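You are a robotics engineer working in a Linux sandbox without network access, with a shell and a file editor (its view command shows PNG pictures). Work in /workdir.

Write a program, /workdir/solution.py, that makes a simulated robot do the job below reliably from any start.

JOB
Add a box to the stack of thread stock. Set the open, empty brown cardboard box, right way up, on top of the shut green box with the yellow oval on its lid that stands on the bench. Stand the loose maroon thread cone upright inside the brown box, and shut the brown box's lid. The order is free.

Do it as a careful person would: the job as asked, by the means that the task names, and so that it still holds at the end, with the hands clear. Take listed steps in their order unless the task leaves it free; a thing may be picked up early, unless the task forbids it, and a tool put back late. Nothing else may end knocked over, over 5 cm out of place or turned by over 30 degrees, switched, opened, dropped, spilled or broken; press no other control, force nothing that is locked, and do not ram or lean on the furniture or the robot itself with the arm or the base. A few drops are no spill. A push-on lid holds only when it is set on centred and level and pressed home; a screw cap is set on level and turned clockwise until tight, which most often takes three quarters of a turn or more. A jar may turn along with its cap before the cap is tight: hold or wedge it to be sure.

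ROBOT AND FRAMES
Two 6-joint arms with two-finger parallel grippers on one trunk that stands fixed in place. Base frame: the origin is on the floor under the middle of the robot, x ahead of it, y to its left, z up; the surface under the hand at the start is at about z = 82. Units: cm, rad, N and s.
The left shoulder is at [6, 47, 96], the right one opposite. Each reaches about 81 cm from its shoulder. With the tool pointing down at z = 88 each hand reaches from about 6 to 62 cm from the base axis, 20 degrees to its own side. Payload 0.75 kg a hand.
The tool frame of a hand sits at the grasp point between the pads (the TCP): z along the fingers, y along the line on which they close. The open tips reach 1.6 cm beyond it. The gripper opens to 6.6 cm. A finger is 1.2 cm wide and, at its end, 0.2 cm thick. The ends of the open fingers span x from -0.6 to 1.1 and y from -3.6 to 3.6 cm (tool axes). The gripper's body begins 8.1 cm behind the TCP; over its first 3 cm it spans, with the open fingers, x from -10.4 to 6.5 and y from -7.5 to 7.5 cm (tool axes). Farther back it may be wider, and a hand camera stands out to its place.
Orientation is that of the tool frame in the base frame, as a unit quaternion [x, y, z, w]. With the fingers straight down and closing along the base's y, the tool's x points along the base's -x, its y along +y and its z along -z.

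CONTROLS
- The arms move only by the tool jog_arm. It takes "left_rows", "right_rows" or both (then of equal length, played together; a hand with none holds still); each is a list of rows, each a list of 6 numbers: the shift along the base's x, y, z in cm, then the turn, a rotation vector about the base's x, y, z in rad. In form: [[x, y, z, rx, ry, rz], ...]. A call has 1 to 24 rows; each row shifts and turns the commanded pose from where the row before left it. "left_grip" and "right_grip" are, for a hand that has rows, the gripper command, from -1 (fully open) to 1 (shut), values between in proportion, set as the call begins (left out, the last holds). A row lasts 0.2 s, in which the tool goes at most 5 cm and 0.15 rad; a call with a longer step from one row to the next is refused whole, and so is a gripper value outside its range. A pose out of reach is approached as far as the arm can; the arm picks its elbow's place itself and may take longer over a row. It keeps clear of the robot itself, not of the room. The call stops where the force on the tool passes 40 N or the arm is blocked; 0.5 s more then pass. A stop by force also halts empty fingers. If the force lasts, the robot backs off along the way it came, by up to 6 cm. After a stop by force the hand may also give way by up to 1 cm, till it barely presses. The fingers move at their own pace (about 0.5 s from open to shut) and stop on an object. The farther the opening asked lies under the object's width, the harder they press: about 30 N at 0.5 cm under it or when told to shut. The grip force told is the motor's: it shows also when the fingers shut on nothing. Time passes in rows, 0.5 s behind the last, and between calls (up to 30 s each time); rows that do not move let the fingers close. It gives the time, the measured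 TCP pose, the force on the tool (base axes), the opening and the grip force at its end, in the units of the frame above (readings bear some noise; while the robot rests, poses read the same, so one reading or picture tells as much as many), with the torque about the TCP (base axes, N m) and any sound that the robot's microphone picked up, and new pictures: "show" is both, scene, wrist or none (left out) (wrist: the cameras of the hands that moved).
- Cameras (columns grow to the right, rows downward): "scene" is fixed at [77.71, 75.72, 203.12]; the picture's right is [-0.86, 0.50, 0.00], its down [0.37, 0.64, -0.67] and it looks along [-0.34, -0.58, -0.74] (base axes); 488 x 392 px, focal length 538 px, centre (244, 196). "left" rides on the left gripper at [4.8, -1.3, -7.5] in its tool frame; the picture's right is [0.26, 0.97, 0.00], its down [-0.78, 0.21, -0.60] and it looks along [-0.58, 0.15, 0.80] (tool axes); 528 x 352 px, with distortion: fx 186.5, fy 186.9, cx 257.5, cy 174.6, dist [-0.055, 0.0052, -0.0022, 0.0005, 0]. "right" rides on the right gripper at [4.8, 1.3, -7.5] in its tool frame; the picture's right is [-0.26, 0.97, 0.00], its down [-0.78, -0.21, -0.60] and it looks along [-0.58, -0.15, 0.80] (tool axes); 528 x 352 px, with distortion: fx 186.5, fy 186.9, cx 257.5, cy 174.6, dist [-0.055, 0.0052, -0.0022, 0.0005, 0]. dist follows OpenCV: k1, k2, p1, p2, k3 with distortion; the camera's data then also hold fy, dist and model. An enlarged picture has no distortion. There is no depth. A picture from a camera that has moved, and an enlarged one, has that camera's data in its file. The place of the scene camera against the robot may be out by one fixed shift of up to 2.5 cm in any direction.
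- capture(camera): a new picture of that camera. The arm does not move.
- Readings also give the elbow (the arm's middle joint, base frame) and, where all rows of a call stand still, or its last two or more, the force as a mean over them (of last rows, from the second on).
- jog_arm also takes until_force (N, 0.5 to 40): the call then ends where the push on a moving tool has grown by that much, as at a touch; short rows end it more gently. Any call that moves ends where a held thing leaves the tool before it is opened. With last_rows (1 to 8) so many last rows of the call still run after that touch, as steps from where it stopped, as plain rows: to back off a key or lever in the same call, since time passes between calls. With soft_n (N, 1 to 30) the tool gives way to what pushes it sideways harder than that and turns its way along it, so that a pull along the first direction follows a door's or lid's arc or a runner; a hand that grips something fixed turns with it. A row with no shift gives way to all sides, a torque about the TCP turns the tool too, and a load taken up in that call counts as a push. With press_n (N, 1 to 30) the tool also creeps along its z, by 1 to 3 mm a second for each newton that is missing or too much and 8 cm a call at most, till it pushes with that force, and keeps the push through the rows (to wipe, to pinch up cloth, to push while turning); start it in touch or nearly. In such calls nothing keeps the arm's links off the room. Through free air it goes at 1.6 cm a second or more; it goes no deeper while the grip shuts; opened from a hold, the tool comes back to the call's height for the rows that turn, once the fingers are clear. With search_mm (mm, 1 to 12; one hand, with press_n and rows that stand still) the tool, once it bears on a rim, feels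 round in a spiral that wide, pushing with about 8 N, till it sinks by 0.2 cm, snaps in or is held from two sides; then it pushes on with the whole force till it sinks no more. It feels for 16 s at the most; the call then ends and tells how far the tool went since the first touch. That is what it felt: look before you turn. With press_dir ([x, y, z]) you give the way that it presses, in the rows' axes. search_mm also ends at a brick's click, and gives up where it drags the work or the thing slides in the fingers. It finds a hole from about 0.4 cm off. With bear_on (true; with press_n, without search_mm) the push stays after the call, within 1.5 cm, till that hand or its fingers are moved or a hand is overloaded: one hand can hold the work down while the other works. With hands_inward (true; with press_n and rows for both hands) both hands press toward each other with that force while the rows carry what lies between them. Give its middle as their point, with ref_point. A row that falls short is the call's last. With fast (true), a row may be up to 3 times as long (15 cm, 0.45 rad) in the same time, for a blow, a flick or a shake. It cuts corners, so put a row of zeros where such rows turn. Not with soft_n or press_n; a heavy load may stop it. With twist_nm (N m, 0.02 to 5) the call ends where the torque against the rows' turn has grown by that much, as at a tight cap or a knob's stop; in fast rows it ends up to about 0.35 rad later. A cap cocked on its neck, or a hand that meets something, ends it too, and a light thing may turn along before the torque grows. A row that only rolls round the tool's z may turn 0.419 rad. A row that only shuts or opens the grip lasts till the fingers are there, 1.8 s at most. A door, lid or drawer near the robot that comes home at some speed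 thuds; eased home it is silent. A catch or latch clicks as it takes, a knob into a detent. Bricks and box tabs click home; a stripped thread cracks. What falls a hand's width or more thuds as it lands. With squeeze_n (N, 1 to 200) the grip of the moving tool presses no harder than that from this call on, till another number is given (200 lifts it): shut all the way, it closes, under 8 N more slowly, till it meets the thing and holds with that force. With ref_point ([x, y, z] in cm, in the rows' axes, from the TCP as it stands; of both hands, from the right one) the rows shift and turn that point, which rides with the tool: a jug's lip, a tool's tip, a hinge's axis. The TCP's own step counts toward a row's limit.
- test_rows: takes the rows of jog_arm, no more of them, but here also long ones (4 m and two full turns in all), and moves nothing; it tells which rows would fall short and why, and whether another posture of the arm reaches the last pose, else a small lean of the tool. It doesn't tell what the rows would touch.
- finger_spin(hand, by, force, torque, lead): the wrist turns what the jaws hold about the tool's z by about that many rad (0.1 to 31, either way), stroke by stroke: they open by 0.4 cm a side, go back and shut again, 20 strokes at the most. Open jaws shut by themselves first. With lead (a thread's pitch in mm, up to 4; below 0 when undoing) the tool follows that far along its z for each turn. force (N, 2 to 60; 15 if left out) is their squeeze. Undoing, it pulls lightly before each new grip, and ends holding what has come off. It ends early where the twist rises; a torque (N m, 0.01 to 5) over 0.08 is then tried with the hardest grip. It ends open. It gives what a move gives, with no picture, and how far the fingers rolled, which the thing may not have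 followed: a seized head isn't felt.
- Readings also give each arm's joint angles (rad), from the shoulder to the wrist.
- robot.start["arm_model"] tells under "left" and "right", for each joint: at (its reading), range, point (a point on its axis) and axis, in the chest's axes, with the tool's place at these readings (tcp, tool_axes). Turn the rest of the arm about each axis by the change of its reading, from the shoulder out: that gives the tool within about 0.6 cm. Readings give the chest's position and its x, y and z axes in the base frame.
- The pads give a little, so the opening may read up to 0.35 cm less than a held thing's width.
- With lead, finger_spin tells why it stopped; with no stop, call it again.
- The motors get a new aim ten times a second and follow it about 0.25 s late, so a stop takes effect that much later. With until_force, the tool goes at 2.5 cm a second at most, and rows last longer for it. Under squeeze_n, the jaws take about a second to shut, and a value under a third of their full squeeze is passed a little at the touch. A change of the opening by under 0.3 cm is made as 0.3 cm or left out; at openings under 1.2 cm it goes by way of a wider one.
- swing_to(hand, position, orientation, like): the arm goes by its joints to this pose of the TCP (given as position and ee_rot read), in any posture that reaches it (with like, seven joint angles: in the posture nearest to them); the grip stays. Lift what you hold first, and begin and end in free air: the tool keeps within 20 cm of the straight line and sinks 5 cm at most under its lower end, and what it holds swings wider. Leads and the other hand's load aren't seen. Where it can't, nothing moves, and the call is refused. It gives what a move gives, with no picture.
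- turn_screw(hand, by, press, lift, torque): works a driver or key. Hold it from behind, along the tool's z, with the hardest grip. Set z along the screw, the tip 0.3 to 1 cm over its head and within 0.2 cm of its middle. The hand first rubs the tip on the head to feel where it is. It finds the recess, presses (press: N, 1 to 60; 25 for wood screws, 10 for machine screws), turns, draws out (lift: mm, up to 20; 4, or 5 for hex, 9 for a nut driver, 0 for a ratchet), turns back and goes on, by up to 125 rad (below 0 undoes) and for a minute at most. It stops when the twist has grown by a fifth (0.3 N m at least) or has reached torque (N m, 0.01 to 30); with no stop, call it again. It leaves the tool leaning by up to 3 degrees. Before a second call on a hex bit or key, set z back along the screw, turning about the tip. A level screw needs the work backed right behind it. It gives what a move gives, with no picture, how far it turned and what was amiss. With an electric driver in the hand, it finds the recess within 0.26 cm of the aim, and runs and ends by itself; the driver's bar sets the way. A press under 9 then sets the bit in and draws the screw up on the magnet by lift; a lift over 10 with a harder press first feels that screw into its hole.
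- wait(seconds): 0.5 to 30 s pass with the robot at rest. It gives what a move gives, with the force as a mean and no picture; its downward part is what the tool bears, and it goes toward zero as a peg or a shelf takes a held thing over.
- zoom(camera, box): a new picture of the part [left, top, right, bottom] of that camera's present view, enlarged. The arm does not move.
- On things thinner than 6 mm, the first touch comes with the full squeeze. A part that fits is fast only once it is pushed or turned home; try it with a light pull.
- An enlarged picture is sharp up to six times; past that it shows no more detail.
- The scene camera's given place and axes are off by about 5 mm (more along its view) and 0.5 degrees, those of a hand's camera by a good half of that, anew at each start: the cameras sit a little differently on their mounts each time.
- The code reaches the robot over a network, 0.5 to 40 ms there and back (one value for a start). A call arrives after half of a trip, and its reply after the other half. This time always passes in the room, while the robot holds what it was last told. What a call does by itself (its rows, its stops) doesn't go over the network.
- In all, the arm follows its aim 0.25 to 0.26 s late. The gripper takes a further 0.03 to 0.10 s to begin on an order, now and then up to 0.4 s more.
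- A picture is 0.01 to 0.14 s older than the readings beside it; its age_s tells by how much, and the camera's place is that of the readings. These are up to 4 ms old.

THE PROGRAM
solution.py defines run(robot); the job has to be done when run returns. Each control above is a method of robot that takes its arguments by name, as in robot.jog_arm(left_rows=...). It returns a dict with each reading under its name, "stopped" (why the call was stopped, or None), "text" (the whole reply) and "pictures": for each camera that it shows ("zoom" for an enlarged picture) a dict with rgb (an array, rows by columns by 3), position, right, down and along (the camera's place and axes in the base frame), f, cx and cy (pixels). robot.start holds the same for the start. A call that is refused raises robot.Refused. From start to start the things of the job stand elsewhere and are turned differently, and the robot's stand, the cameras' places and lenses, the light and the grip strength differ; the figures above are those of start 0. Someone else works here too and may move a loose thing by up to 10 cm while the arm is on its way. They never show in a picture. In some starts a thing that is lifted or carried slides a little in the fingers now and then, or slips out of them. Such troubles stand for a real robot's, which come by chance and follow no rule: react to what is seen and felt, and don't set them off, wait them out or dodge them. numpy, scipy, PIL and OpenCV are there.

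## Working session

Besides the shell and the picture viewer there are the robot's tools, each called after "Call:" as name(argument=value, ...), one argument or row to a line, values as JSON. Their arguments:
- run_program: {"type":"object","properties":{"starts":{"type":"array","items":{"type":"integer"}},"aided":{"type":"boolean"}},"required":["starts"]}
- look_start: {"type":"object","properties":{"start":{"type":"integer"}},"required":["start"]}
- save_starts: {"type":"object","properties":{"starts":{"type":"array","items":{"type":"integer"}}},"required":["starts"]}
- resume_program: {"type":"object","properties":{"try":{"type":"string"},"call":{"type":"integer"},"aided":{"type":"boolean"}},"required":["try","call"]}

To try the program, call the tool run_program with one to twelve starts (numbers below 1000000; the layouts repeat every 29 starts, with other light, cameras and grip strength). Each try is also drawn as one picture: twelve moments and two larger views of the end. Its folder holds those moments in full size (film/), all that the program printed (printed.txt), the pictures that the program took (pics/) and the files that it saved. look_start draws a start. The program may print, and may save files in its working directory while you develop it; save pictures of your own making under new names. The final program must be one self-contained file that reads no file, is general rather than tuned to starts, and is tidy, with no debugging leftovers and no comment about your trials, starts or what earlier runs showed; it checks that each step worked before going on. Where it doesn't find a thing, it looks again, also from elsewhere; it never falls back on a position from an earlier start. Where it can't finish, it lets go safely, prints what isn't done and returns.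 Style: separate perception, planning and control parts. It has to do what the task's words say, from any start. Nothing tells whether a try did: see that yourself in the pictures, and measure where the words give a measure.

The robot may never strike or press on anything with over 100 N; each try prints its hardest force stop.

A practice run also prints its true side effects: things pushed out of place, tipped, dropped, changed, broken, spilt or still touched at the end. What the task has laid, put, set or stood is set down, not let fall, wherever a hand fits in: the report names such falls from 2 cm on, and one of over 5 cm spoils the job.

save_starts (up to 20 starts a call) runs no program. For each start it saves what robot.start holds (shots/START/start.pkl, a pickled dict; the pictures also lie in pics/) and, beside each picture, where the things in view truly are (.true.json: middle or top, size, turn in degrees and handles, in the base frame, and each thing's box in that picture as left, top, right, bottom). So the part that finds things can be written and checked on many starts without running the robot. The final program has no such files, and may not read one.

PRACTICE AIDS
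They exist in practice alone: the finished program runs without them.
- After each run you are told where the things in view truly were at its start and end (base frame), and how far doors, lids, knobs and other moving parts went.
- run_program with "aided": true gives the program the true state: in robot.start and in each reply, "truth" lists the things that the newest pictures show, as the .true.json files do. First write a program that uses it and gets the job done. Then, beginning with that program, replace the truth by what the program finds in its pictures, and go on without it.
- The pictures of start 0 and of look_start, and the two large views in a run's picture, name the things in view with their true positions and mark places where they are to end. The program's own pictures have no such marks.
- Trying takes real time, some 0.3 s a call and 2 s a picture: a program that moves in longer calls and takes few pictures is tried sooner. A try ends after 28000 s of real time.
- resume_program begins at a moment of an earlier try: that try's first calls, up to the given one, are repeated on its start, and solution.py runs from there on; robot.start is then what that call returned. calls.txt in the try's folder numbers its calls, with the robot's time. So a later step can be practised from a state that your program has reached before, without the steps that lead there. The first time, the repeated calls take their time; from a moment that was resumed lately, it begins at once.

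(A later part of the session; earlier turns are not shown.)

```bash
cd /workdir && cat src/d_control.py src/e_job.py
```

```text
# ======================================================================================
# Control
# ======================================================================================

class Setback(Exception):
    """A step did not go as planned; the job looks at things again and carries on."""


class Arm:
    """Moves one hand along poses, and makes up for the sag and friction of its joints."""

    FREE, CARRY, FINE = (4.0, 0.13), (2.4, 0.08), (1.2, 0.05)   # cm and rad in the longest row

    def __init__(self, robot, side):
        self.robot, self.side = robot, side
        self.reach = Reach(side, robot.start)
        self.readings = robot.start
        self.skew = np.eye(3)       # from the orientation as read to the one the cameras show
        self.resync()

    def read(self, name):
        return self.readings[f'{self.side}_{name}']

    @property
    def tool(self):
        return Pose(self.read('position'), self.skew @ Rotation.from_quat(self.read('ee_rot')).as_matrix())

    @property
    def opening(self):
        return self.read('width')

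    def resync(self):
        self.aim = self.tool
        self.command = Pose(self.aim.p, self.skew.T @ self.aim.R)
        self.bias = np.zeros(6)

    def correct_skew(self, R):
        """Take note that the hand is truly turned by R from where it was thought to be."""
        self.skew = R @ self.skew
        self.aim = Pose(self.aim.p, R @ self.aim.R)

    def forget_skew(self):
        self.correct_skew(self.skew.T)

    def jog(self, rows, **options):
        self.readings = self.robot.jog_arm(**{f'{self.side}_rows': rows}, **options)
        if self.readings['stopped']:
            self.resync()
            raise Setback(f'the {self.side} arm stopped: {self.readings["stopped"]}')

    def play(self, poses):
        rows = []
        for pose in poses:
            command = Pose(pose.p + self.bias[:3], from_rotvec(self.bias[3:]) @ self.skew.T @ pose.R)
            count = steps_between(self.command, command, 4.8, 0.145)
            row = np.r_[command.p - self.command.p, to_rotvec(command.R @ self.command.R.T)] / count
            rows += [row.tolist()] * count
            self.command, self.aim = command, pose
        for first in range(0, len(rows), 24):
            self.jog(rows[first:first + 24])

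    def error(self):
        tool = self.tool
        return np.r_[self.aim.p - tool.p, to_rotvec(self.aim.R @ tool.R.T)]

    def learn(self, gain=1.0):
        limit = [5, 5, 5, 0.25, 0.25, 0.25]
        self.bias = np.clip(self.bias + gain * self.error(), np.negative(limit), limit)

    def glide(self, goal, pace):
        """Ease along the straight line to the goal, as far as it is within reach."""
        start = self.aim
        count = steps_between(start, goal, pace[0] / 1.5, pace[1] / 1.5)
        pieces = int(np.ceil(count / 22))
        shares = np.linspace(0, 1, int(np.ceil(count / pieces)) + 1)[1:]
        for piece in range(pieces):
            self.play([self.reach.drawn_in(blend(start, goal, (piece + share) / pieces), Reach.UTMOST)
                       for share in shares ** 2 * (3 - 2 * shares)])

    def settle(self, tolerance=0.25):
        for _ in range(3):
            error = self.error()
            if norm(error[:3]) < tolerance and norm(error[3:]) < tolerance / 12:
                break
            self.learn()
            self.play([self.aim])

    def follow(self, waypoints, pace, tolerance=0.25):
        for waypoint in waypoints[:-1]:
            self.glide(waypoint, pace)
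            self.settle(1.2)
        self.glide(waypoints[-1], pace)
        self.settle(tolerance)

    def creep(self, waypoints, stride=1.6):
        """Go in short strides, each of which makes up for the error of the one before."""
        for goal in waypoints:
            start = self.aim
            count = steps_between(start, goal, stride, 0.08)
            for share in np.arange(1, count + 1) / count:
                self.glide(blend(start, goal, share), self.FINE)
                self.learn(0.8)

    def set_down(self, goal, beyond):
        """Lower the hand to the goal, and up to so far beyond it, till it meets something.
        Tells whether it did."""
        self.creep([goal.raised(min(1.2, self.aim.p[2] - goal.p[2]))], 1.2)
        while self.aim.p[2] > goal.p[2] - beyond - 0.5:
            self.glide(self.aim.raised(-0.5), self.FINE)
            if self.error()[2] < -0.6:
                return True
        return False

    def ease_off(self):
        """Stop pressing down."""
        self.glide(self.aim.raised(max(-self.error()[2] - 0.15, 0)), self.FINE)

    def grip(self, opening, **options):
        value = float(np.clip(1 - 2 * opening / FULL_OPEN, -1, 1))
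        self.jog([[0.0] * 6], **{f'{self.side}_grip': value}, **options)


# ======================================================================================
# The job
# ======================================================================================

class Job:
    """Takes up the cone, stacks the box, stands the cone in it and shuts the lid. The cone comes
    first, as the open lid of the stacked box may overhang the place where it stands."""

    ROUNDS = 24

    def __init__(self, robot):
        self.left, self.right = Arm(robot, 'left'), Arm(robot, 'right')
        self.eyes = Eyes(robot, (self.left, self.right))
        self.green = self.box = self.cone = None
        self.lid = LID_OPEN
        self.cone_hold = self.box_hold = self.box_goal = None
        self.cone_inside = False

    # ---- getting about

    def obstacles(self):
        blocks = [BENCH]
        if self.green is not None:
            blocks.append(solid_block(self.green, GREEN))
        if self.box is not None and self.box_hold is None:
            blocks += brown_blocks(self.box, self.lid)
        if self.cone is not None and self.cone_hold is None:
            blocks.append(solid_block(self.cone, np.array([2.0, 2.0, CONE_HEIGHT])))
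        return blocks

    def travel(self, arm, goal, detours=(), tolerance=0.3):
        balls, pace = hand_balls(arm.side, arm.opening), Arm.FREE
        if arm is self.left and self.cone_hold is not None:
            balls, pace = np.vstack([balls, cone_balls(self.cone_hold)]), Arm.CARRY
        if steps_between(arm.aim, goal, 22, 0.7) > 1:
            arm.forget_skew()
        arm.follow(route(arm.reach, arm.aim, goal, balls, self.obstacles(), detours), pace, tolerance)

    def park(self, arm):
        sights = [thing([0, y, z]) for thing in (self.green, self.box) if thing is not None
                  for y in (-10, 0, 10) for z in (5, 20)]
        sights = sights or [[x, y, BENCH_Z + 8] for x in (35, 55) for y in (-25, -5, 15)]
        goal = parking_pose(arm.reach, self.eyes.wide.origin, sights)
        if norm(goal.p - arm.aim.p) > 1:
            self.travel(arm, goal, tolerance=1.5)

    # ---- finding things

    def search_by_hand(self, shape, spots, levels, turn):
        for x, y in spots:
            arm = self.left if y > 5 and self.cone_hold is None else self.right
            spot = np.array([x, y, BENCH_Z])
            for pose in viewing_poses(arm.reach, spot, [heading(spot - arm.reach.shoulder)]):
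                self.travel(arm, pose, tolerance=1)
                view = self.eyes.wrist(arm)
                fit = max((self.eyes.track(view, shape, standing(x, y, z, 270), 20, turn) for z in levels),
                          key=lambda candidate: candidate.score)
                if fit.score > 0.52:
                    return self.eyes.level_by(arm, fit.pose)
        return None

    def search(self, name, shape, spots, levels, turn):
        pose = (self.eyes.search_scene(shape, spots, levels, turn)
                or self.search_by_hand(shape, spots, levels, turn))
        if pose is None:
            raise Setback(f'the {name} box is not to be seen')
        return pose

    def survey(self):
        """Find both boxes without knowing anything about their places."""
        for arm in (self.left, self.right):
            self.park(arm)
        green = self.search('green', green_shape(), [(48, 5), (48, -30), (48, 40)], [BENCH_Z], 90)
        x, y = green.p[:2]
        box = self.search('brown', brown_shape(self.lid), [(x + 5, y - 28), (x + 5, y + 28)], [BENCH_Z], 180)
        self.green, self.box = green.levelled(BENCH_Z), box.levelled(BENCH_Z)

    def look_at_green(self, view):
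        view.hide(self.box(np.array(list(itertools.product((-6, 6), (-10, 10), (0.5, 9.7))))), 0)
        return self.eyes.believed(self.eyes.track(view, green_shape(), self.green, 11, 24))

    def refresh(self):
        """Bring the places of both boxes up to date."""
        view = self.eyes.scene(self.box([0, 0, 7]), 27)
        shape = brown_shape(self.lid)
        box = self.eyes.believed(self.eyes.track(view, shape, self.box, 12, 42))
        if box is None:
            box = self.search('brown', shape, [self.box.p[:2], self.green.p[:2] + [5, -28]],
                              [BENCH_Z, BENCH_Z + GREEN[2]], 180)
        else:
            self.lid = lid_angle(view, box)
        on_top = box.p[2] > BENCH_Z + GREEN[2] / 2
        self.box = box.levelled(BENCH_Z + on_top * GREEN[2])
        green = self.look_at_green(self.eyes.scene(self.green([0, 0, 7]), 24))
        if green is not None:
            self.green = green.levelled(BENCH_Z)

    def stacked(self):
        """Whether the brown box stands squarely on the green one."""
        offset = self.green.inverse()(self.box.p)
        return (offset[2] > GREEN[2] / 2 and abs(offset[0]) < 1.8 and abs(offset[1]) < 4.5
                and abs(wrap(self.box.yaw - self.green.yaw, 180)) < 12)

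    def find_cone(self):
        arm, centre = self.left, self.green.p + [0, 22, 0]
        for shift, azimuth in (([0, 0, 0], 0), ([0, 0, 0], -60), ([0, 20, 0], -20), ([15, 0, 0], -30),
                               ([-8, -12, 0], -50)):
            for pose in viewing_poses(arm.reach, centre + shift, [azimuth]):
                self.travel(arm, pose, tolerance=1)
                view = self.eyes.wrist(arm)
                cone = self.eyes.standing_cone(view, centre + shift, 22)
                self.align_scene(arm, view)
                if cone is not None:
                    return cone
        raise Setback('the cone is not to be seen')

    def align_scene(self, arm, view):
        """Use a hand's sight of the green box to take out the scene camera's sideways error."""
        fit = self.eyes.track(view, green_shape(), self.green, 7, 12)
        if fit.score > 0.55 and not self.eyes.scene_error[:2].any():
            error = 0.8 * (self.green.p - self.eyes.level_by(arm, fit.pose).p) * [1, 1, 0]
            if norm(error) < 4.5:
                self.eyes.correct_scene(error)
                self.green, self.box = self.green.shifted(-error), self.box.shifted(-error)

    # ---- the cone

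    def take_cone(self):
        arm = self.left
        arm.grip(FULL_OPEN)
        self.cone = self.find_cone()
        holds = [cone_hold(lean) for lean in range(10, 46, 5)]
        plan = plan_insertion(arm.reach, stack_pose(self.green).shifted(0.7 * arm.reach.outward(self.green.p)),
                              LID_OPEN, holds)
        lean = 10 + 5 * holds.index(plan[0]) if plan else 25
        blocks = self.obstacles()[:-1]

        def planned():
            foot = self.cone([0, 0, CONE_GRIP_HEIGHT]) - CONE_GRIP_HEIGHT * UP
            return plan_cone_grasp(arm.reach, foot, [lean, lean + 7, lean - 7], blocks)

        def look(radius):
            seen = self.eyes.standing_cone(self.eyes.wrist(arm), [*self.cone.p[:2], BENCH_Z], radius)
            if seen is None:
                self.cone = None
                raise Setback('the cone is no longer where it was')
            shift = seen([0, 0, CONE_GRIP_HEIGHT]) - self.cone([0, 0, CONE_GRIP_HEIGHT])
            self.cone = seen
            return shift

        self.travel(arm, arm.reach.drawn_in(planned().raised(13)), tolerance=1)
        look(12)
        for _ in range(4):
            grasp = planned()
            self.travel(arm, grasp.raised(6))
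            shift = look(12)
            if norm(shift[:2]) < 1.5:
                break
        else:
            raise Setback('the cone does not stay in its place')
        grasp = grasp.shifted(shift)
        arm.creep([grasp.raised(4.5), grasp.raised(1.5)])
        shift = look(4)
        if norm(shift) > 1.5:
            raise Setback('the cone is not between the fingers')
        arm.creep([grasp.shifted(shift)], 0.9)
        arm.grip(0, squeeze_n=18)
        if not 2.8 < arm.opening < 4.8:
            raise Setback('the fingers missed the cone')
        self.cone_hold = arm.tool.inverse() @ Pose(self.cone.p, about('z', heading(np.cross(grasp.R[:, 1], UP))))
        arm.creep([arm.aim.raised(3)])
        self.check_cone()
        arm.follow([arm.reach.drawn_in(arm.aim.raised(9))], Arm.CARRY, 1)

    def check_cone(self):
        """Measure how the cone sits in the fingers."""
        hold = self.eyes.held_cone(self.left, self.cone_hold) if self.left.opening > 1 else None
        if hold is None:
            raise Setback('the cone is not in the fingers')
        self.cone_hold = Pose(hold.p, turn_between(self.cone_hold.R[:, 2], hold.R[:, 2]) @ self.cone_hold.R)

    def hold_cone_aside(self):
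        spot = self.green.p + [-3, 28, 4]
        pose = standing(*spot, heading(spot - self.left.reach.shoulder)) @ self.cone_hold.inverse()
        if norm(pose.p - self.left.aim.p) > 3:
            self.travel(self.left, pose, tolerance=1.5)

    def see_box(self, arm, radius=0, turn=0):
        """The standing brown box as this hand's camera shows it, or None. Without a radius
        it is expected where the same camera saw it last."""
        view = self.eyes.wrist(arm, self.cone_hold if arm is self.left else None)
        shape = brown_shape(self.lid)
        if radius:
            seen = self.eyes.believed(self.eyes.track(view, shape, self.box, radius, turn))
        else:
            seen = self.eyes.confirm(view, shape, self.box)
        if seen is None or seen.tilt > 11 or abs(seen.p[2] - self.box.p[2]) > 3.5:
            return None
        return self.eyes.level_by(arm, seen)

    def put_cone(self):
        arm = self.left
        self.check_cone()
        plan = plan_insertion(arm.reach, self.box, self.lid, [self.cone_hold])
        if plan is None:
            raise Setback('the inside of the box is out of reach')
        spot = self.box.inverse() @ plan[1]

        def entry():
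            return entry_poses(arm.reach, self.box @ spot @ self.cone_hold.inverse(), ENTRY_RISE)

        self.travel(arm, doorstep(arm.reach, self.box, entry()[0]), around_lid(self.box, arm.aim, entry()[0]))
        seen = self.see_box(arm, 5, 12)
        if seen is None:
            raise Setback('the box is not in front of the cone')
        self.box = seen
        arm.follow([entry()[0]], Arm.CARRY)
        self.check_cone()
        self.box = self.see_box(arm) or self.box
        arm.follow([entry()[0]], Arm.FINE)
        arm.creep(entry()[1:3])
        self.box = self.see_box(arm) or self.box
        poses = entry()
        arm.creep(poses[3:-1])
        arm.set_down(poses[-1], 0.2)
        arm.ease_off()
        self.cone = arm.tool @ self.cone_hold
        arm.grip(CONE_RELEASE_OPENING)
        self.cone_hold = None
        arm.creep(poses[-2:2:-1], 1.2)
        arm.creep(poses[2:1:-1])
        seen = self.eyes.standing_cone(self.eyes.wrist(arm), self.cone.p, 4)
        arm.creep(poses[1::-1], 2.5)
        arm.follow([doorstep(arm.reach, self.box, poses[0])], Arm.CARRY, 1)
        if seen is None:
            raise Setback('the cone does not stand in the box')
        self.cone_inside = True

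    # ---- the box

    def take_box(self):
        arm = self.right
        arm.grip(FULL_OPEN)
        for _ in range(3):
            planned = self.box
            grasp, goal = plan_transfer(arm.reach, self.box, self.lid, self.green)
            self.travel(arm, pinch_viewpoint(arm.reach, self.box @ grasp, self.obstacles()), tolerance=1)
            seen = self.see_box(arm, 12, 42)
            if seen is None:
                raise Setback('the brown box is not in front of the hand')
            self.box = seen
            if norm(seen.p - planned.p) < 3.5 and abs(wrap(seen.yaw - planned.yaw)) < 15:
                break
        self.travel(arm, pinch_standoff(arm.reach, self.box @ grasp))
        arm.grip(PINCH_OPENING)
        seen = self.see_box(arm, 4, 12)
        if seen is None or norm((seen @ grasp).p - (self.box @ grasp).p) > 2.5:
            raise Setback('the brown box is not under the hand')
        self.box = seen
        pinch = self.box @ grasp
        arm.follow([arm.reach.drawn_in(pinch.raised(5.5), Reach.UTMOST)], Arm.FINE)
        arm.creep([pinch.raised(4), pinch.raised(1)])
        arm.creep([pinch], 0.6)
        arm.grip(0)
        if not self.pinching():
            raise Setback('the fingers missed the wall of the box')
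        self.box_hold, self.box_goal = grasp.inverse(), goal

    def pinching(self):
        return 0.08 < self.right.opening < 1.0

    def see_held_box(self, resting=False):
        """Measure in the scene camera where the held box is, and the green box under it."""
        arm = self.right
        if not self.pinching():
            raise Setback('the box is not in the fingers')
        guess = arm.tool @ self.box_hold
        view = self.eyes.scene(guess([0, 0, 3]), 25)
        seen = self.eyes.believed(self.eyes.track(view, brown_shape(self.lid), guess, 5, 12, [3, 3, 0.1, 5, 5, 8]))
        if seen is not None and resting:
            ray = seen.p - view.origin
            lowest = seen.p[2] - np.abs(seen.R[2, :2]) @ BROWN[:2]
            seen = seen.shifted(ray * (self.box_goal.p[2] - lowest) / ray[2])
        self.box = seen or guess
        self.box_hold = arm.tool.inverse() @ self.box
        green = self.look_at_green(view)
        if green is not None:
            self.green = green.levelled(BENCH_Z)
            self.box_goal = stack_pose(self.green)

    def put_box(self):
        arm = self.right
        on_top = self.box_goal.p[2] > BENCH_Z + 1

        def end():
            return self.box_goal @ self.box_hold.inverse()

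        arm.follow(carry_waypoints(arm.reach, arm.aim, end(), end().p[2] + CARRY_GAP), Arm.CARRY, 0.5)
        if on_top:
            self.see_held_box()
        for tries_left in (2, 1, 0):
            arm.follow([end().raised(2.5)], Arm.FINE)
            resting = arm.set_down(end(), 2.0)
            arm.ease_off()
            if not on_top:
                break
            self.see_held_box(resting)
            off = self.box_goal.inverse() @ self.box
            if not tries_left or (resting and abs(off.p[0]) < 0.7 and abs(off.p[1]) < 1.2
                                  and abs(off.yaw) < 4 and off.tilt < 4):
                break
            arm.creep([arm.aim.raised(2.0)])
        self.box = (arm.tool @ self.box_hold).levelled(self.box_goal.p[2])
        arm.grip(PINCH_OPENING)
        self.box_hold = None
        arm.creep([arm.aim.raised(5.5)])
        self.park(arm)

    # ---- the lid

    def face_front(self):
        """Bring the right hand before the box's front wall, and measure the box from there."""
        arm = self.right
        arm.grip(FULL_OPEN)
        self.travel(arm, backstop_pose(self.box).shifted(self.box.R @ [7, 0, 4]), tolerance=0.5)
        seen = self.see_box(arm, 5, 12)
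        if seen is None:
            raise Setback('the front of the box is not to be seen')
        return seen

    def shut_lid(self):
        arm, helper = self.left, self.right
        backstop = backstop_pose(self.face_front())
        helper.follow([backstop.shifted(self.box.R @ [2, 0, 0])], Arm.FINE)
        helper.creep([backstop], 0.7)
        arm.grip(0)
        poses = plan_lid_sweep(arm.reach, self.box, self.lid)
        behind = poses[0].shifted(self.box.R @ [-3, 0, 1])
        self.travel(arm, behind, around_lid(self.box, arm.aim, behind))
        arm.creep(poses, 2.0)
        tip = poses[-1]([0, 0, 1.6])
        arm.set_down(poses[-1].raised(self.box.p[2] + HINGE[2] + 0.5 - tip[2]), 1.5)
        self.lid = 0.0
        arm.creep([arm.aim.raised(5)], 2.5)
        helper.follow([backstop.shifted(self.box.R @ [7, 0, 4])], Arm.CARRY, 1)
        self.park(arm)
        self.see_box(helper, 5, 12)
        self.park(helper)

    # ---- the whole

    def step(self):
        """Do the next thing that is to be done; tells whether the job is finished."""
        if self.box is None:
            self.survey()
        elif self.box_hold is not None:
            self.put_box()
        elif self.cone_hold is None and not self.cone_inside:
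            self.take_cone()
        else:
            if self.cone_hold is not None:
                self.hold_cone_aside()
            self.refresh()
            if not self.stacked() and self.lid > 80:
                self.take_box()
            elif not self.cone_inside:
                self.put_cone()
            elif self.lid > 4:
                self.shut_lid()
            else:
                return True
        return False

    def recover(self):
        """Make sure of what the hands hold, and take empty hands out of the way."""
        if self.box_hold is not None and not self.pinching():
            self.box, self.box_hold = (self.right.tool @ self.box_hold).levelled(BENCH_Z), None
        if self.cone_hold is not None and self.left.opening < 1:
            self.cone = self.cone_hold = None
        for arm, hold in ((self.left, self.cone_hold), (self.right, self.box_hold)):
            if hold is None:
                arm.grip(PINCH_OPENING if arm is self.right else max(arm.opening, CONE_RELEASE_OPENING))
                if arm.aim.p[2] < BENCH_Z + 26:
                    arm.creep([arm.aim.raised(6)], 2.0)
                self.park(arm)

    def run(self):
        troubled = False
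        for _ in range(self.ROUNDS):
            try:
                if troubled:
                    self.recover()
                troubled = False
                if self.step():
                    print('Done: the brown box stands shut on the green box, with the cone in it.')
                    return
            except Setback as setback:
                print(f'Setback: {setback}')
                troubled = True
        print('Not done.')


def run(robot):
    Job(robot).run()
```

```bash
cd /workdir && cat dev/trace.py dev/build.py dev/ed.py dev/pv.py dev/t12.py dev/fits.py; ls runs | tail -30
```

```text
# ---- dev tracing
import pickle as _pk, time as _tm, traceback as _tb
_run=run
def run(robot):
    np.set_printoptions(precision=1,suppress=True,linewidth=200)
    F=open('trace.txt','w'); REC=[]; S={'n':0,'truth':{},'clock':0,'calls':0,'tilt':0}
    def log(*a): print('%3d'%(S['calls']),*a,file=F,flush=True)
    def note(T):
        for t in T or []:
            if t['name']=='old empty box': S['truth']['B']=t; S['tilt']=max(S['tilt'],t['tilt'])
            if t['name']=='Tajuleem box of red thread': S['truth']['G']=t
            if t['name']=='thread cone' and max(t['size'])<9: S['truth']['C']=t
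            if t['name']=='lid' and 'B' in S['truth'] and abs(norm(np.subtract(t['pivot'],S['truth']['B']['centre']))-7.8)<.25: S['truth']['L']=t
    def tr(k):
        t=S['truth'].get(k)
        return '' if t is None else '%s*%s y%.0f t%s'%(k,np.array(t['centre']),t['yaw'],t['tilt'])
    def rel():
        T=S['truth']; o=''
        if 'B' in T and 'G' in T:
            B,G=(standing(*T[k]['centre'],T[k]['yaw']) for k in 'BG'); G=standing(*G.p,270+wrap(G.yaw-270,180))
            o+='B/G%s y%.0f t%d'%(G.inverse()(B.p)-[0,0,10.9],wrap(B.yaw-G.yaw),T['B']['tilt'])
            if 'C' in T: o+=' C/B%s t%d'%(B.inverse()(T['C']['centre']),T['C']['tilt'])
            if 'L' in T: o+=' L%.0f'%T['L']['now']
        return o
    class Proxy:
        start=robot.start; Refused=robot.Refused
        def __getattr__(s,name):
            f=getattr(robot,name)
            def g(**k):
                before=rel()
                r=f(**k); S['calls']+=1; S['clock']=r.get('clock',S['clock']); note(r.get('truth'))
                if r.get('pictures'): S['pic']=list(r['pictures'].values())[0]
                if name=='jog_arm':
                    h='left' if 'left_rows' in k else 'right'
                    print(S['calls'],'%.0fs'%S['clock'],h,len(k[h+'_rows']),np.array(r[h+'_position']),np.array(r[h+'_force']),r[h+'_width'],r['stopped'] or '',rel(),file=J,flush=True)
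                    if h+'_grip' in k: log('  grip',h,'%.2f'%k[h+'_grip'],'->',r[h+'_width'],*(('|',before,'=>',rel()) if before!=rel() else ()))
                    if r['stopped']: log('  STOPPED',r['stopped'])
                    snd=[l for l in r['text'].splitlines() if 'heard' in l.lower()]
                    if snd: log('  SOUND',snd)
                return r
            return g
    J=open('jogs.txt','w'); note(robot.start.get('truth'))
    def record(view,shape,fit,kind,guess):
        im=np.clip(view.rgb*1.3,0,255).astype(np.uint8); m=view.free==0; im[m]=im[m]//2+np.array([0,0,50],np.uint8)
        P,T=shape.strokes(fit.pose.inverse()(view.origin))
        for a,b in zip(view.project(fit.pose(P-.2*T)),view.project(fit.pose(P+.2*T))):
            if np.abs(a).max()<2000: cv2.line(im,tuple((a*16).astype(int)),tuple((b*16).astype(int)),(0,255,255),1,cv2.LINE_AA,4)
        S['n']+=1
        cv2.putText(im,'%d %s %.2f'%(S['n'],kind,fit.score),(4,16),0,.55,(255,255,0),2)
        cv2.imwrite('fit%02d.jpg'%S['n'],im[...,::-1])
        REC.append(dict(n=S['n'],kind=kind,phase=S.get('phase'),pic=S['pic'],origin=view.origin,axes=view.axes,free=view.free>0,guess=(guess.p,guess.R),fit=(fit.pose.p,fit.pose.R,fit.score),truth=dict(S['truth'])))
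        mid={'B':4.85,'G':5.7,'C':4.35}[kind]; t=S['truth'].get(kind)
        err='' if t is None else 'err%s y%.0f t*%s'%(fit.pose([0,0,mid])-t['centre'],0 if kind=='C' else wrap(fit.pose.yaw-t['yaw'],180 if kind=='G' else 360),t['tilt'])
        log('  fit%02d'%S['n'],kind,'scene' if view.dist is None else 'wrist','%.2f/%d'%(fit.score,fit.seen),'t%.1f'%fit.pose.tilt,'d%s'%(fit.pose.p-guess.p),err or (fit.pose.p,round(fit.pose.yaw)))
    G=globals()
    otrack=Eyes.track
    def track(self,view,shape,guess,*a,**k):
        fit=otrack(self,view,shape,guess,*a,**k); record(view,shape,fit,'B' if shape.brown else 'G',guess); return fit
    Eyes.track=track
    oconf=Eyes.confirm
    def confirm(self,view,shape,guess):
        p=oconf(self,view,shape,guess); record(view,shape,judge(view,shape,p or guess),'B',guess); return p
    Eyes.confirm=confirm
    ocone=G['locate_cone']
    def lc(view,guess,*a,**k):
        fit=ocone(view,guess,*a,**k); record(view,ConeShape(),fit,'C',guess); return fit
    G['locate_cone']=lc
    oins=G['plan_insertion']
    def ins(reach,box,lid,holds):
        r=oins(reach,box,lid,holds)
        if r: q=box.inverse()@r[1]; log('  plan spot',q.p[:2],'turn %.0f lean %.0f'%(q.yaw,np.degrees(np.arccos(-r[0].R[2,2]))))
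        return r
    G['plan_insertion']=ins
    def wrapm(cls,name,after=None):
        o=getattr(cls,name)
        def m(self,*a,**k):
            if not after: log(name,rel(),'maxtilt %d'%S['tilt']); S['tilt']=0; S['phase']=name
            try: r=o(self,*a,**k)
            except Setback as e:
                if not getattr(e,'logged',0): log('SETBACK',e); e.logged=1
                raise
            if after: log(' ',name,after(self,r,a))
            return r
        setattr(cls,name,m)
    for n in [n for n in vars(Job) if n.split('_')[0] in('survey','take','put','shut','recover','right','stand','nudge','give','turn','open')]: wrapm(Job,n)
    wrapm(Job,'refresh',lambda s,r,a:'lid %.0f off %s yaw %.0f'%(s.lid,s.green.inverse()(s.box.p),wrap(s.box.yaw-s.green.yaw,180)))
    wrapm(Job,'check_cone',lambda s,r,a:'grip point %s lean %.0f'%(s.cone_hold.inverse().p,np.degrees(np.arccos(-s.cone_hold.R[2,2]))))
    wrapm(Arm,'set_down',lambda s,r,a:'%s at %.1f stretch %.1f lean %.0f'%(r,s.tool.p[2]-a[0].p[2],s.reach.stretch(s.tool),np.degrees(np.arccos(-s.tool.R[2,2]))))
    t0=_tm.process_time()
    try: _run(Proxy())
    except Exception: log(_tb.format_exc()); raise
    finally:
        log('END',rel(),'maxtilt %d cpu %.0f'%(S['tilt'],_tm.process_time()-t0)); _pk.dump(REC,open('rec.pkl','wb'))
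import sys,glob
s=''.join(open(f).read() for f in sorted(glob.glob('/workdir/src/*.py')))
for f in sys.argv[1:]: s+='\n'+open(f).read()
open('/workdir/solution.py','w').write(s)
compile(s,'solution','exec'); print(len(s.splitlines()),'lines')
A,B,E,C,D,J=['/workdir/src/'+n+'.py' for n in('a_head','b_perception','bb_eyes','c_planning','d_control','e_job')]
def sub(path,old,new,count=1):
    s=open(path).read(); assert old in s,(path,old[:70]); open(path,'w').write(s.replace(old,new,count))
def between(path,a,b,new):
    s=open(path).read(); i=s.index(a); j=s.index(b,i) if b else len(s); open(path,'w').write(s[:i]+new+s[j:])
import sys,pickle,time,json,glob
sys.path.insert(0,'/workdir/dev')
from mont import montage
for f in sorted(glob.glob('/workdir/src/*.py')): exec(compile(open(f).read(),f,'exec'))
np.set_printoptions(precision=2,suppress=True,linewidth=200)
STARTS=(2,4,7,12,13,16,19,22,23,32)
def load(s,run='009'): return pickle.load(open(glob.glob(f'/workdir/runs/{run}_start{s}/log.pkl')[0],'rb'))
def parse(T):
    o={}
    for t in T:
        if t['name']=='old empty box': o['B']=standing(*t['centre'][:2],t['centre'][2]-4.85,t['yaw'])
        if t['name'].startswith('top of the Taj'): o['G']=standing(*t['top'][:2],82,t['yaw'])
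        if t['name']=='thread cone' and t['size'][2]<9: o['C']=standing(*t['centre'][:2],t['centre'][2]-4.35,0)
    return o
def draw(view,shape,pose,im=None,col=(0,255,255)):
    if im is None:
        im=np.clip(view.rgb*1.3,0,255).astype(np.uint8); im[view.free==0]=im[view.free==0]//2+np.array([0,0,60],np.uint8)
    P,T=shape.strokes(pose.inverse()(view.origin))
    for a,b in zip(view.project(pose(P-.25*T)),view.project(pose(P+.25*T))):
        if np.abs(a).max()<3000: cv2.line(im,tuple((a*16).astype(int)),tuple((b*16).astype(int)),col,1,cv2.LINE_AA,4)
    return im
def tool_of(l):
    h=l['cam']; st=l['state']; return Pose(st[h+'_position'],Rotation.from_quat(st[h+'_ee_rot']).as_matrix())
def view_of(l):
    v=View(l['pic'])
    if l['cam']!='scene': hide_fingers(v,tool_of(l),l['state'][l['cam']+'_width'])
    return v
def recs(run): return pickle.load(open(sorted(glob.glob(f'/workdir/runs/*{run}'))[-1]+'/rec.pkl','rb'))
def rview(r):
    v=View(r['pic']); v.origin,v.axes,v.free=r['origin'],r['axes'],r['free'].astype(np.float32); return v
def save(ims,cols=3,scale=.85):
    fs=[]
    for i,im in enumerate(ims): fs.append('/workdir/pics/m%d.png'%i); cv2.imwrite(fs[-1],np.ascontiguousarray(im[...,::-1]))
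    montage(fs,'/workdir/pics/z.png',cols=cols,scale=scale)
def fk(st,side,q):
    m=st['arm_model'][side]; T=Pose(st['chest position'],np.array(st['chest axes'],float).T); ax=[];pt=[]
    for a,p,d in zip(np.array(m['axis'],float),np.array(m['point'],float),np.array(q)-m['at']):
        ax.append(T.R@unit(a)); pt.append(T(p)); T=T@Pose([0,0,0]).turned(from_rotvec(unit(a)*d),p)
    k=[0,1,3,4,5,6]
    return T@Pose(m['tcp'],np.array(m['tool_axes'],float).T),np.array(ax)[k],np.array(pt)[k]
def joint_err(st,side,q,D):
    """D: rigid motion taking read hand to true hand."""
    tool,ax,pt=fk(st,side,q); c=tool([0,0,5])
    J=np.vstack([np.cross(ax,c-pt).T/.3,ax.T/np.radians(.8)]); e=np.r_[(D(c)-c)/.3,to_rotvec(D.R)/np.radians(.8)]
    dq=np.linalg.solve(J.T@J+np.eye(6)/np.radians(6)**2,J.T@e)
    com=tool([-1.5,0,-11]); tq=[a@np.cross(com-p,-UP) for a,p in zip(ax,pt)]
    return np.degrees(dq),np.array(tq)
from pv import *
np.set_printoptions(precision=1,suppress=True,linewidth=200,formatter={'float':lambda x:'%5.1f'%x})
def tool_from(pic,side):
    st=pickle.load(open('/workdir/shots/0/start.pkl','rb')); v=View(st['pictures'][side])
    mount=Pose(v.origin,v.axes.T).inverse()@Pose(st[side+'_position'],Rotation.from_quat(st[side+'_ee_rot']).as_matrix())
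    v=View(pic); return Pose(v.origin,v.axes.T)@mount
rng=np.random.default_rng(0)
for run in sys.argv[1:]:
    skew={'left':np.eye(3),'right':np.eye(3)}; last={}; ph=None; est=None; cnt=0
    for r in recs(run):
        if r['kind']=='C' or r['pic'].get('dist') is None: 
            if r['kind']!='C': est=None
            continue
        side='left' if r['phase'] in('take_cone','put_cone') else 'right'
        t=r['truth'][r['kind']]
        if t['tilt']>0: continue
        T=standing(*t['centre'][:2],t['centre'][2]-(4.85 if r['kind']=='B' else 5.7),t['yaw'])
        tool=tool_from(r['pic'],side)
        v=View(r['pic'],Pose([0,0,0]).turned(skew[side],tool.p)); v.free=r['free'].astype(np.float32)
        sw=3.5 if side not in last else min(1+.06*norm(tool.p-last[side].p)+2*norm(to_rotvec(tool.R@last[side].R.T)),3)
        if est is None or r['kind']=='G': g=T.shifted([*rng.normal(0,.8,2),0]); b=Belief(g,1.2,1.2,.45,sw,tool.p)
        else: g=est; b=Belief(g,.6,.8,.3,sw,tool.p)
        sh=brown_shape(r['truth'].get('L',{'now':110})['now']) if r['kind']=='B' else green_shape()
        f=locate(v,sh,b); w=locate(v,sh,b,6,18)
        W=b.swing_shown(f.pose); est=f.pose.turned(W.T,tool.p).levelled(); skew[side]=W.T@skew[side]; last[side]=tool
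        cnt+=1
        if cnt<14: print(run[-2:],r['n'],side[0],r['kind'],'%.2f/%3d s%4.1f (wide %.2f s%4.1f %.1f)'%(f.score,f.seen,f.surprise,w.score,w.surprise,norm(w.pose.p-f.pose.p)),'sw%.1f'%sw,'err',est.p-T.p,'y%3.0f'%wrap(est.yaw-T.yaw),'skew',np.degrees(to_rotvec(skew[side])))
import sys,glob;sys.path.insert(0,'/workdir/dev')
from mont import *
fs=[]
for a in sys.argv[1:]:
    if a.isdigit(): fs.append(d+'/fit%02d.jpg'%int(a))
    else: d=sorted(glob.glob('/workdir/runs/*'+a))[-1]
montage(fs,'/workdir/pics/z.png',cols=4 if len(fs)>9 else 3,scale=.7 if len(fs)>9 else .85)
003_start0
004_start1
005_start0
006_start14
007_start14
008_start14
009_start12
009_start13
009_start16
009_start19
009_start2
009_start22
009_start23
009_start32
009_start4
009_start7
010_start14
011_start14
011_start2
012_start2
013_start1
013_start10
013_start2
013_start3
013_start7
013_start8
```

```bash
cd /workdir && cut -c1-230 runs/013_start10/trace.txt | head -120; cat runs/013_start10/printed.txt | head -30
```

```text
  0 survey B/G[ 26.5  11.8 -11.8] y-140 t0 C/B[ 43.  -16.8  -0.4] t0 L110 maxtilt 0
  3   fit01 G scene 0.64/249 t0.3 d[-7.  -5.3  0. ] err[ 1.  -0.3  0. ] y-0 t*0
  4   fit02 G scene 0.70/249 t0.4 d[ 0. -0.  0.] err[ 1.  -0.3  0. ] y-0 t*0
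  5   fit03 B scene 0.50/222 t0.4 d[6.9 1.3 0. ] err[ 1.2 -0.5  0.1] y-1 t*0
  6   fit04 B scene 0.33/180 t0.6 d[ -8. -28.  -0.] err[-13.8  26.2   0. ] y139 t*0
  7   fit05 B scene 0.59/222 t0.7 d[-0.1  0.1  0. ] err[ 1.1 -0.5  0.1] y-0 t*0
  7 take_cone B/G[ 26.5  11.8 -11.8] y-140 t0 C/B[ 43.  -16.8  -0.4] t0 L110 maxtilt 0
  8   grip left -1.00 -> 6.6
 10   fit06 C wrist 0.63/77 t3.6 d[-3.9 -6.3 -0.2] err[-0.1 -1.7 -0.2] y0 t*0
 10   fit07 G wrist 0.71/110 t2.7 d[-2.8 -1.8  0.3] err[-1.6 -1.9  0.3] y-3 t*0
 10   plan spot [ 2. -2.] turn 30 lean 25
 12   fit08 C wrist 0.52/57 t0.5 d[-0.3  1.6  0.1] err[-0.1 -0.3  0. ] y0 t*0
 16   fit09 C wrist 0.61/74 t3.5 d[ 0.3 -0.1  0.2] err[-0.1 -0.3  0.2] y0 t*0
 20   fit10 C wrist 0.60/74 t2.5 d[-0.2  0.1  0.1] err[-0.3 -0.2  0.1] y0 t*0
 23   grip left 1.00 -> 3.56 | B/G[ 26.5  11.8 -11.8] y-140 t0 C/B[ 43.  -16.8  -0.4] t0 L110 => B/G[ 26.5  11.8 -11.8] y-140 t0 C/B[ 42.9 -16.7  -0.4] t0 L110
 26   fit11 C wrist 0.56/61 t3.3 d[ 0.1 -0.2  0. ] err[-0.3 -0.3  0.1] y0 t*1
 26   check_cone grip point [-0.  0.  7.] lean 21
 29   fit12 B scene 0.56/222 t0.3 d[ 0. -0.  0.] err[-0.6 -0.9  0.1] y-1 t*0
 30   fit13 G scene 0.68/248 t0.2 d[0. 0. 0.] err[-0.7 -0.7  0. ] y-0 t*0
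 30   refresh lid 124 off [26.7 11.9  0. ] yaw 40
 30 take_box B/G[ 26.5  11.8 -11.8] y-140 t0 C/B[ 50.6 -23.    4.2] t2 L110 maxtilt 0
 31   grip right -1.00 -> 6.6 | B/G[ 26.5  11.8 -11.8] y-140 t0 C/B[ 50.6 -23.    4.2] t2 L110 => B/G[ 26.5  11.8 -11.8] y-140 t0 C/B[ 50.6 -22.9   4.2] t2 L110
 33   fit14 B wrist 0.58/117 t6.2 d[ 1.3  0.2 -0.5] err[ 0.2 -0.4 -0.5] y1 t*0
 36   grip right -0.27 -> 4.2
 37   fit15 B wrist 0.58/73 t12.5 d[-3.9  4.2  1.5] err[-4.4  4.2 -0.1] y-13 t*0
 37 SETBACK the brown box is not under the hand
 37 recover B/G[ 26.5  11.8 -11.8] y-140 t0 C/B[ 50.7 -23.    4.2] t2 L110 maxtilt 0
 38   grip right -0.27 -> 4.2
 43   fit16 B scene 0.50/223 t0.1 d[ 1.8 -3.2  0. ] err[ 0.4 -2.7 -1.5] y-1 t*0
 44   fit17 G scene 0.68/247 t0.2 d[-0.  0.  0.] err[-0.7 -0.7  0. ] y-0 t*0
 44   refresh lid 126 off [28.4 12.9  0. ] yaw 39
 44 take_box B/G[ 26.5  11.8 -11.8] y-140 t0 C/B[ 50.7 -23.    4.3] t2 L110 maxtilt 0
 45   grip right -1.00 -> 6.6
 48   fit18 B wrist 0.60/113 t9.1 d[-0.1  2.2 -0.5] err[-0.3  0.1 -0.6] y1 t*0
 50   fit19 B wrist 0.62/140 t2.1 d[ 2.1 -1.8  1.6] err[-0.2  0.   0.3] y-0 t*0
 52   fit20 B wrist 0.54/129 t5.6 d[ 0.4 -0.3 -1. ] err[ 0.1 -0.5 -0.5] y1 t*0
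 55   grip right -0.27 -> 4.2
 56   fit21 B wrist 0.57/81 t8.8 d[-3.3  2.4  1.1] err[-4.   2.7 -0.3] y-8 t*0
 56 SETBACK the brown box is not under the hand
 56 recover B/G[ 26.5  11.8 -11.8] y-140 t0 C/B[ 50.7 -23.    4.4] t2 L110 maxtilt 0
 57   grip right -0.27 -> 4.2
 62   fit22 B scene 0.52/222 t0.1 d[ 1.6 -3.   0. ] err[ 0.2 -2.5 -1.3] y-1 t*0
 63   fit23 G scene 0.68/247 t0.2 d[ 0. -0.  0.] err[-0.7 -0.7  0. ] y-0 t*0
 63   refresh lid 128 off [28.2 12.8  0. ] yaw 40
 63 take_box B/G[ 26.5  11.8 -11.8] y-140 t0 C/B[ 50.7 -23.    4.5] t2 L110 maxtilt 0
 64   grip right -1.00 -> 6.6
 67   fit24 B wrist 0.58/115 t7.6 d[ 0.2  1.9 -0.7] err[-0.1 -0.2 -0.7] y2 t*0
 69   fit25 B wrist 0.61/139 t4.1 d[ 1.7 -1.3  2.2] err[-0.5  0.2  0.7] y-2 t*0
 72   grip right -0.27 -> 4.2
 73   fit26 B wrist 0.66/120 t7.7 d[ 1.9 -2.6 -2.5] err[ 0.2 -1.3 -2.4] y-0 t*0
 73 SETBACK the brown box is not under the hand
 73 recover B/G[ 26.5  11.8 -11.8] y-140 t0 C/B[ 50.6 -23.    4.5] t2 L110 maxtilt 0
 74   grip right -0.27 -> 4.2
 79   fit27 B scene 0.57/222 t0.3 d[ 0.6 -1.6  0. ] err[-0.7 -0.8  0.2] y-1 t*0
 80   fit28 G scene 0.68/247 t0.2 d[-0.  0.  0.] err[-0.7 -0.7  0. ] y-0 t*0
 80   refresh lid 124 off [26.5 11.9  0. ] yaw 40
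 80 take_box B/G[ 26.5  11.8 -11.8] y-140 t0 C/B[ 50.6 -23.    4.6] t2 L110 maxtilt 0
 81   grip right -1.00 -> 6.6
 83   fit29 B wrist 0.57/129 t6.7 d[ 1.4 -0.2 -0.9] err[ 0.3 -0.6 -0.9] y1 t*0
 86   grip right -0.27 -> 4.2
 87   fit30 B wrist 0.59/83 t8.8 d[-3.   2.   1.2] err[-3.9  2.3 -0.7] y-7 t*0
 87 SETBACK the brown box is not under the hand
 87 recover B/G[ 26.5  11.8 -11.8] y-140 t0 C/B[ 50.6 -23.    4.6] t2 L110 maxtilt 0
 88   grip right -0.27 -> 4.2
 93   fit31 B scene 0.48/223 t0.1 d[ 2.  -3.7  0. ] err[ 0.5 -3.  -1.9] y-1 t*0
 94   fit32 G scene 0.68/247 t0.2 d[-0.  0.  0.] err[-0.7 -0.7  0. ] y-0 t*0
 94   refresh lid 124 off [28.8 13.1  0. ] yaw 39
 94 take_box B/G[ 26.5  11.8 -11.8] y-140 t0 C/B[ 50.6 -23.    4.6] t2 L110 maxtilt 0
 95   grip right -1.00 -> 6.6
 98   fit33 B wrist 0.60/111 t9.1 d[-0.1  2.5 -0.6] err[-0.2  0.  -0.6] y1 t*0
100   fit34 B wrist 0.62/141 t2.2 d[ 2.1 -1.7  1.7] err[-0.1  0.   0.3] y-0 t*0
102   fit35 B wrist 0.53/133 t6.1 d[ 0.4 -0.4 -1.2] err[ 0.1 -0.5 -0.7] y1 t*0
105   grip right -0.27 -> 4.2 | B/G[ 26.5  11.8 -11.8] y-140 t0 C/B[ 50.6 -23.    4.6] t2 L110 => B/G[ 26.5  11.8 -11.8] y-140 t0 C/B[ 50.6 -23.    4.7] t2 L110
106   fit36 B wrist 0.60/97 t11.7 d[-0.3 -0.   0.6] err[-0.9  0.  -1.1] y-19 t*0
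106 SETBACK the brown box is not under the hand
106 recover B/G[ 26.5  11.8 -11.8] y-140 t0 C/B[ 50.6 -23.    4.7] t2 L110 maxtilt 0
107   grip right -0.27 -> 4.2
112   fit37 B scene 0.49/223 t0.1 d[ 1.9 -3.3  0. ] err[ 0.4 -2.8 -1.6] y-1 t*0
113   fit38 G scene 0.68/247 t0.2 d[ 0. -0.  0.] err[-0.7 -0.7  0. ] y-0 t*0
113   refresh lid 126 off [28.5 13.   0. ] yaw 39
113 take_box B/G[ 26.5  11.8 -11.8] y-140 t0 C/B[ 50.6 -23.    4.7] t2 L110 maxtilt 0
114   grip right -1.00 -> 6.6
117   fit39 B wrist 0.59/111 t8.3 d[-0.2  2.4 -0.6] err[-0.3  0.  -0.6] y1 t*0
119   fit40 B wrist 0.60/142 t2.0 d[ 1.9 -1.5  1.6] err[-0.2  0.   0.3] y0 t*0
121   fit41 B wrist 0.53/132 t6.0 d[ 0.5 -0.5 -1.2] err[ 0.1 -0.6 -0.7] y1 t*0
124   grip right -0.27 -> 4.2
125   fit42 B wrist 0.58/81 t8.8 d[-3.2  2.5  1.2] err[-4.   2.7 -0.5] y-8 t*0
125 SETBACK the brown box is not under the hand
125 recover B/G[ 26.5  11.8 -11.8] y-140 t0 C/B[ 50.6 -23.    4.7] t2 L110 maxtilt 0
126   grip right -0.27 -> 4.2
131   fit43 B scene 0.51/223 t0.1 d[ 1.9 -3.2  0. ] err[ 0.5 -2.7 -1.6] y-2 t*0
132   fit44 G scene 0.68/247 t0.1 d[-0.  0.  0.] err[-0.7 -0.7  0. ] y-0 t*0
132   refresh lid 126 off [28.5 13.   0. ] yaw 39
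132 take_box B/G[ 26.5  11.8 -11.8] y-140 t0 C/B[ 50.6 -23.    4.7] t2 L110 maxtilt 0
133   grip right -1.00 -> 6.6
136   fit45 B wrist 0.61/110 t8.6 d[-0.2  2.3 -0.5] err[-0.3  0.1 -0.5] y1 t*0
138   fit46 B wrist 0.61/141 t2.0 d[ 2.  -1.7  1.5] err[-0.2  0.   0.3] y-0 t*0
140   fit47 B wrist 0.54/131 t5.7 d[ 0.4 -0.4 -1.2] err[ 0.1 -0.5 -0.7] y1 t*0
143   grip right -0.27 -> 4.2
144   fit48 B wrist 0.57/72 t11.9 d[-3.8  4.2  1.6] err[-4.3  4.2  0. ] y-13 t*0
144 SETBACK the brown box is not under the hand
144 recover B/G[ 26.5  11.8 -11.8] y-140 t0 C/B[ 50.6 -23.    4.7] t2 L110 maxtilt 0
145   grip right -0.27 -> 4.2
150   fit49 B scene 0.51/223 t0.1 d[ 1.7 -3.2  0. ] err[ 0.3 -2.7 -1.5] y-1 t*0
151   fit50 G scene 0.67/247 t0.2 d[-0. -0.  0.] err[-0.7 -0.7  0. ] y-0 t*0
151   refresh lid 126 off [28.4 12.9  0. ] yaw 39
151 take_box B/G[ 26.5  11.8 -11.8] y-140 t0 C/B[ 50.6 -23.    4.7] t2 L110 maxtilt 0
152   grip right -1.00 -> 6.6
155   fit51 B wrist 0.60/112 t9.0 d[ 0.   2.1 -0.6] err[-0.2 -0.  -0.6] y1 t*0
157   fit52 B wrist 0.61/141 t2.1 d[ 2.1 -1.7  1.7] err[-0.2  0.   0.3] y-0 t*0
159   fit53 B wrist 0.53/131 t5.6 d[ 0.3 -0.3 -1.1] err[ 0.  -0.5 -0.6] y1 t*0
162   grip right -0.27 -> 4.2
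163   fit54 B wrist 0.58/81 t9.3 d[-3.5  2.8  1.2] err[-4.2  2.9 -0.3] y-8 t*0
163 SETBACK the brown box is not under the hand
163 recover B/G[ 26.5  11.8 -11.8] y-140 t0 C/B[ 50.6 -23.    4.7] t2 L110 maxtilt 0
164   grip right -0.27 -> 4.2
169   fit55 B scene 0.51/223 t0.1 d[ 1.7 -3.1  0. ] err[ 0.3 -2.6 -1.5] y-1 t*0
170   fit56 G scene 0.68/247 t0.2 d[0. 0. 0.] err[-0.7 -0.7  0. ] y-0 t*0
170   refresh lid 128 off [28.4 12.8  0. ] yaw 39
170 take_box B/G[ 26.5  11.8 -11.8] y-140 t0 C/B[ 50.6 -23.    4.7] t2 L110 maxtilt 0
Setback: the brown box is not under the hand
Setback: the brown box is not under the hand
Setback: the brown box is not under the hand
Setback: the brown box is not under the hand
Setback: the brown box is not under the hand
Setback: the brown box is not under the hand
Setback: the brown box is not under the hand
Setback: the brown box is not under the hand
Setback: the left arm stopped: stopped in row 9 (left hand): the force on the tool passed its limit at 40 N (the readings are from after the stop) (hand on the other arm); the commanded pose is now the measured one
Setback: the brown box is not in front of the hand
Not done.
```

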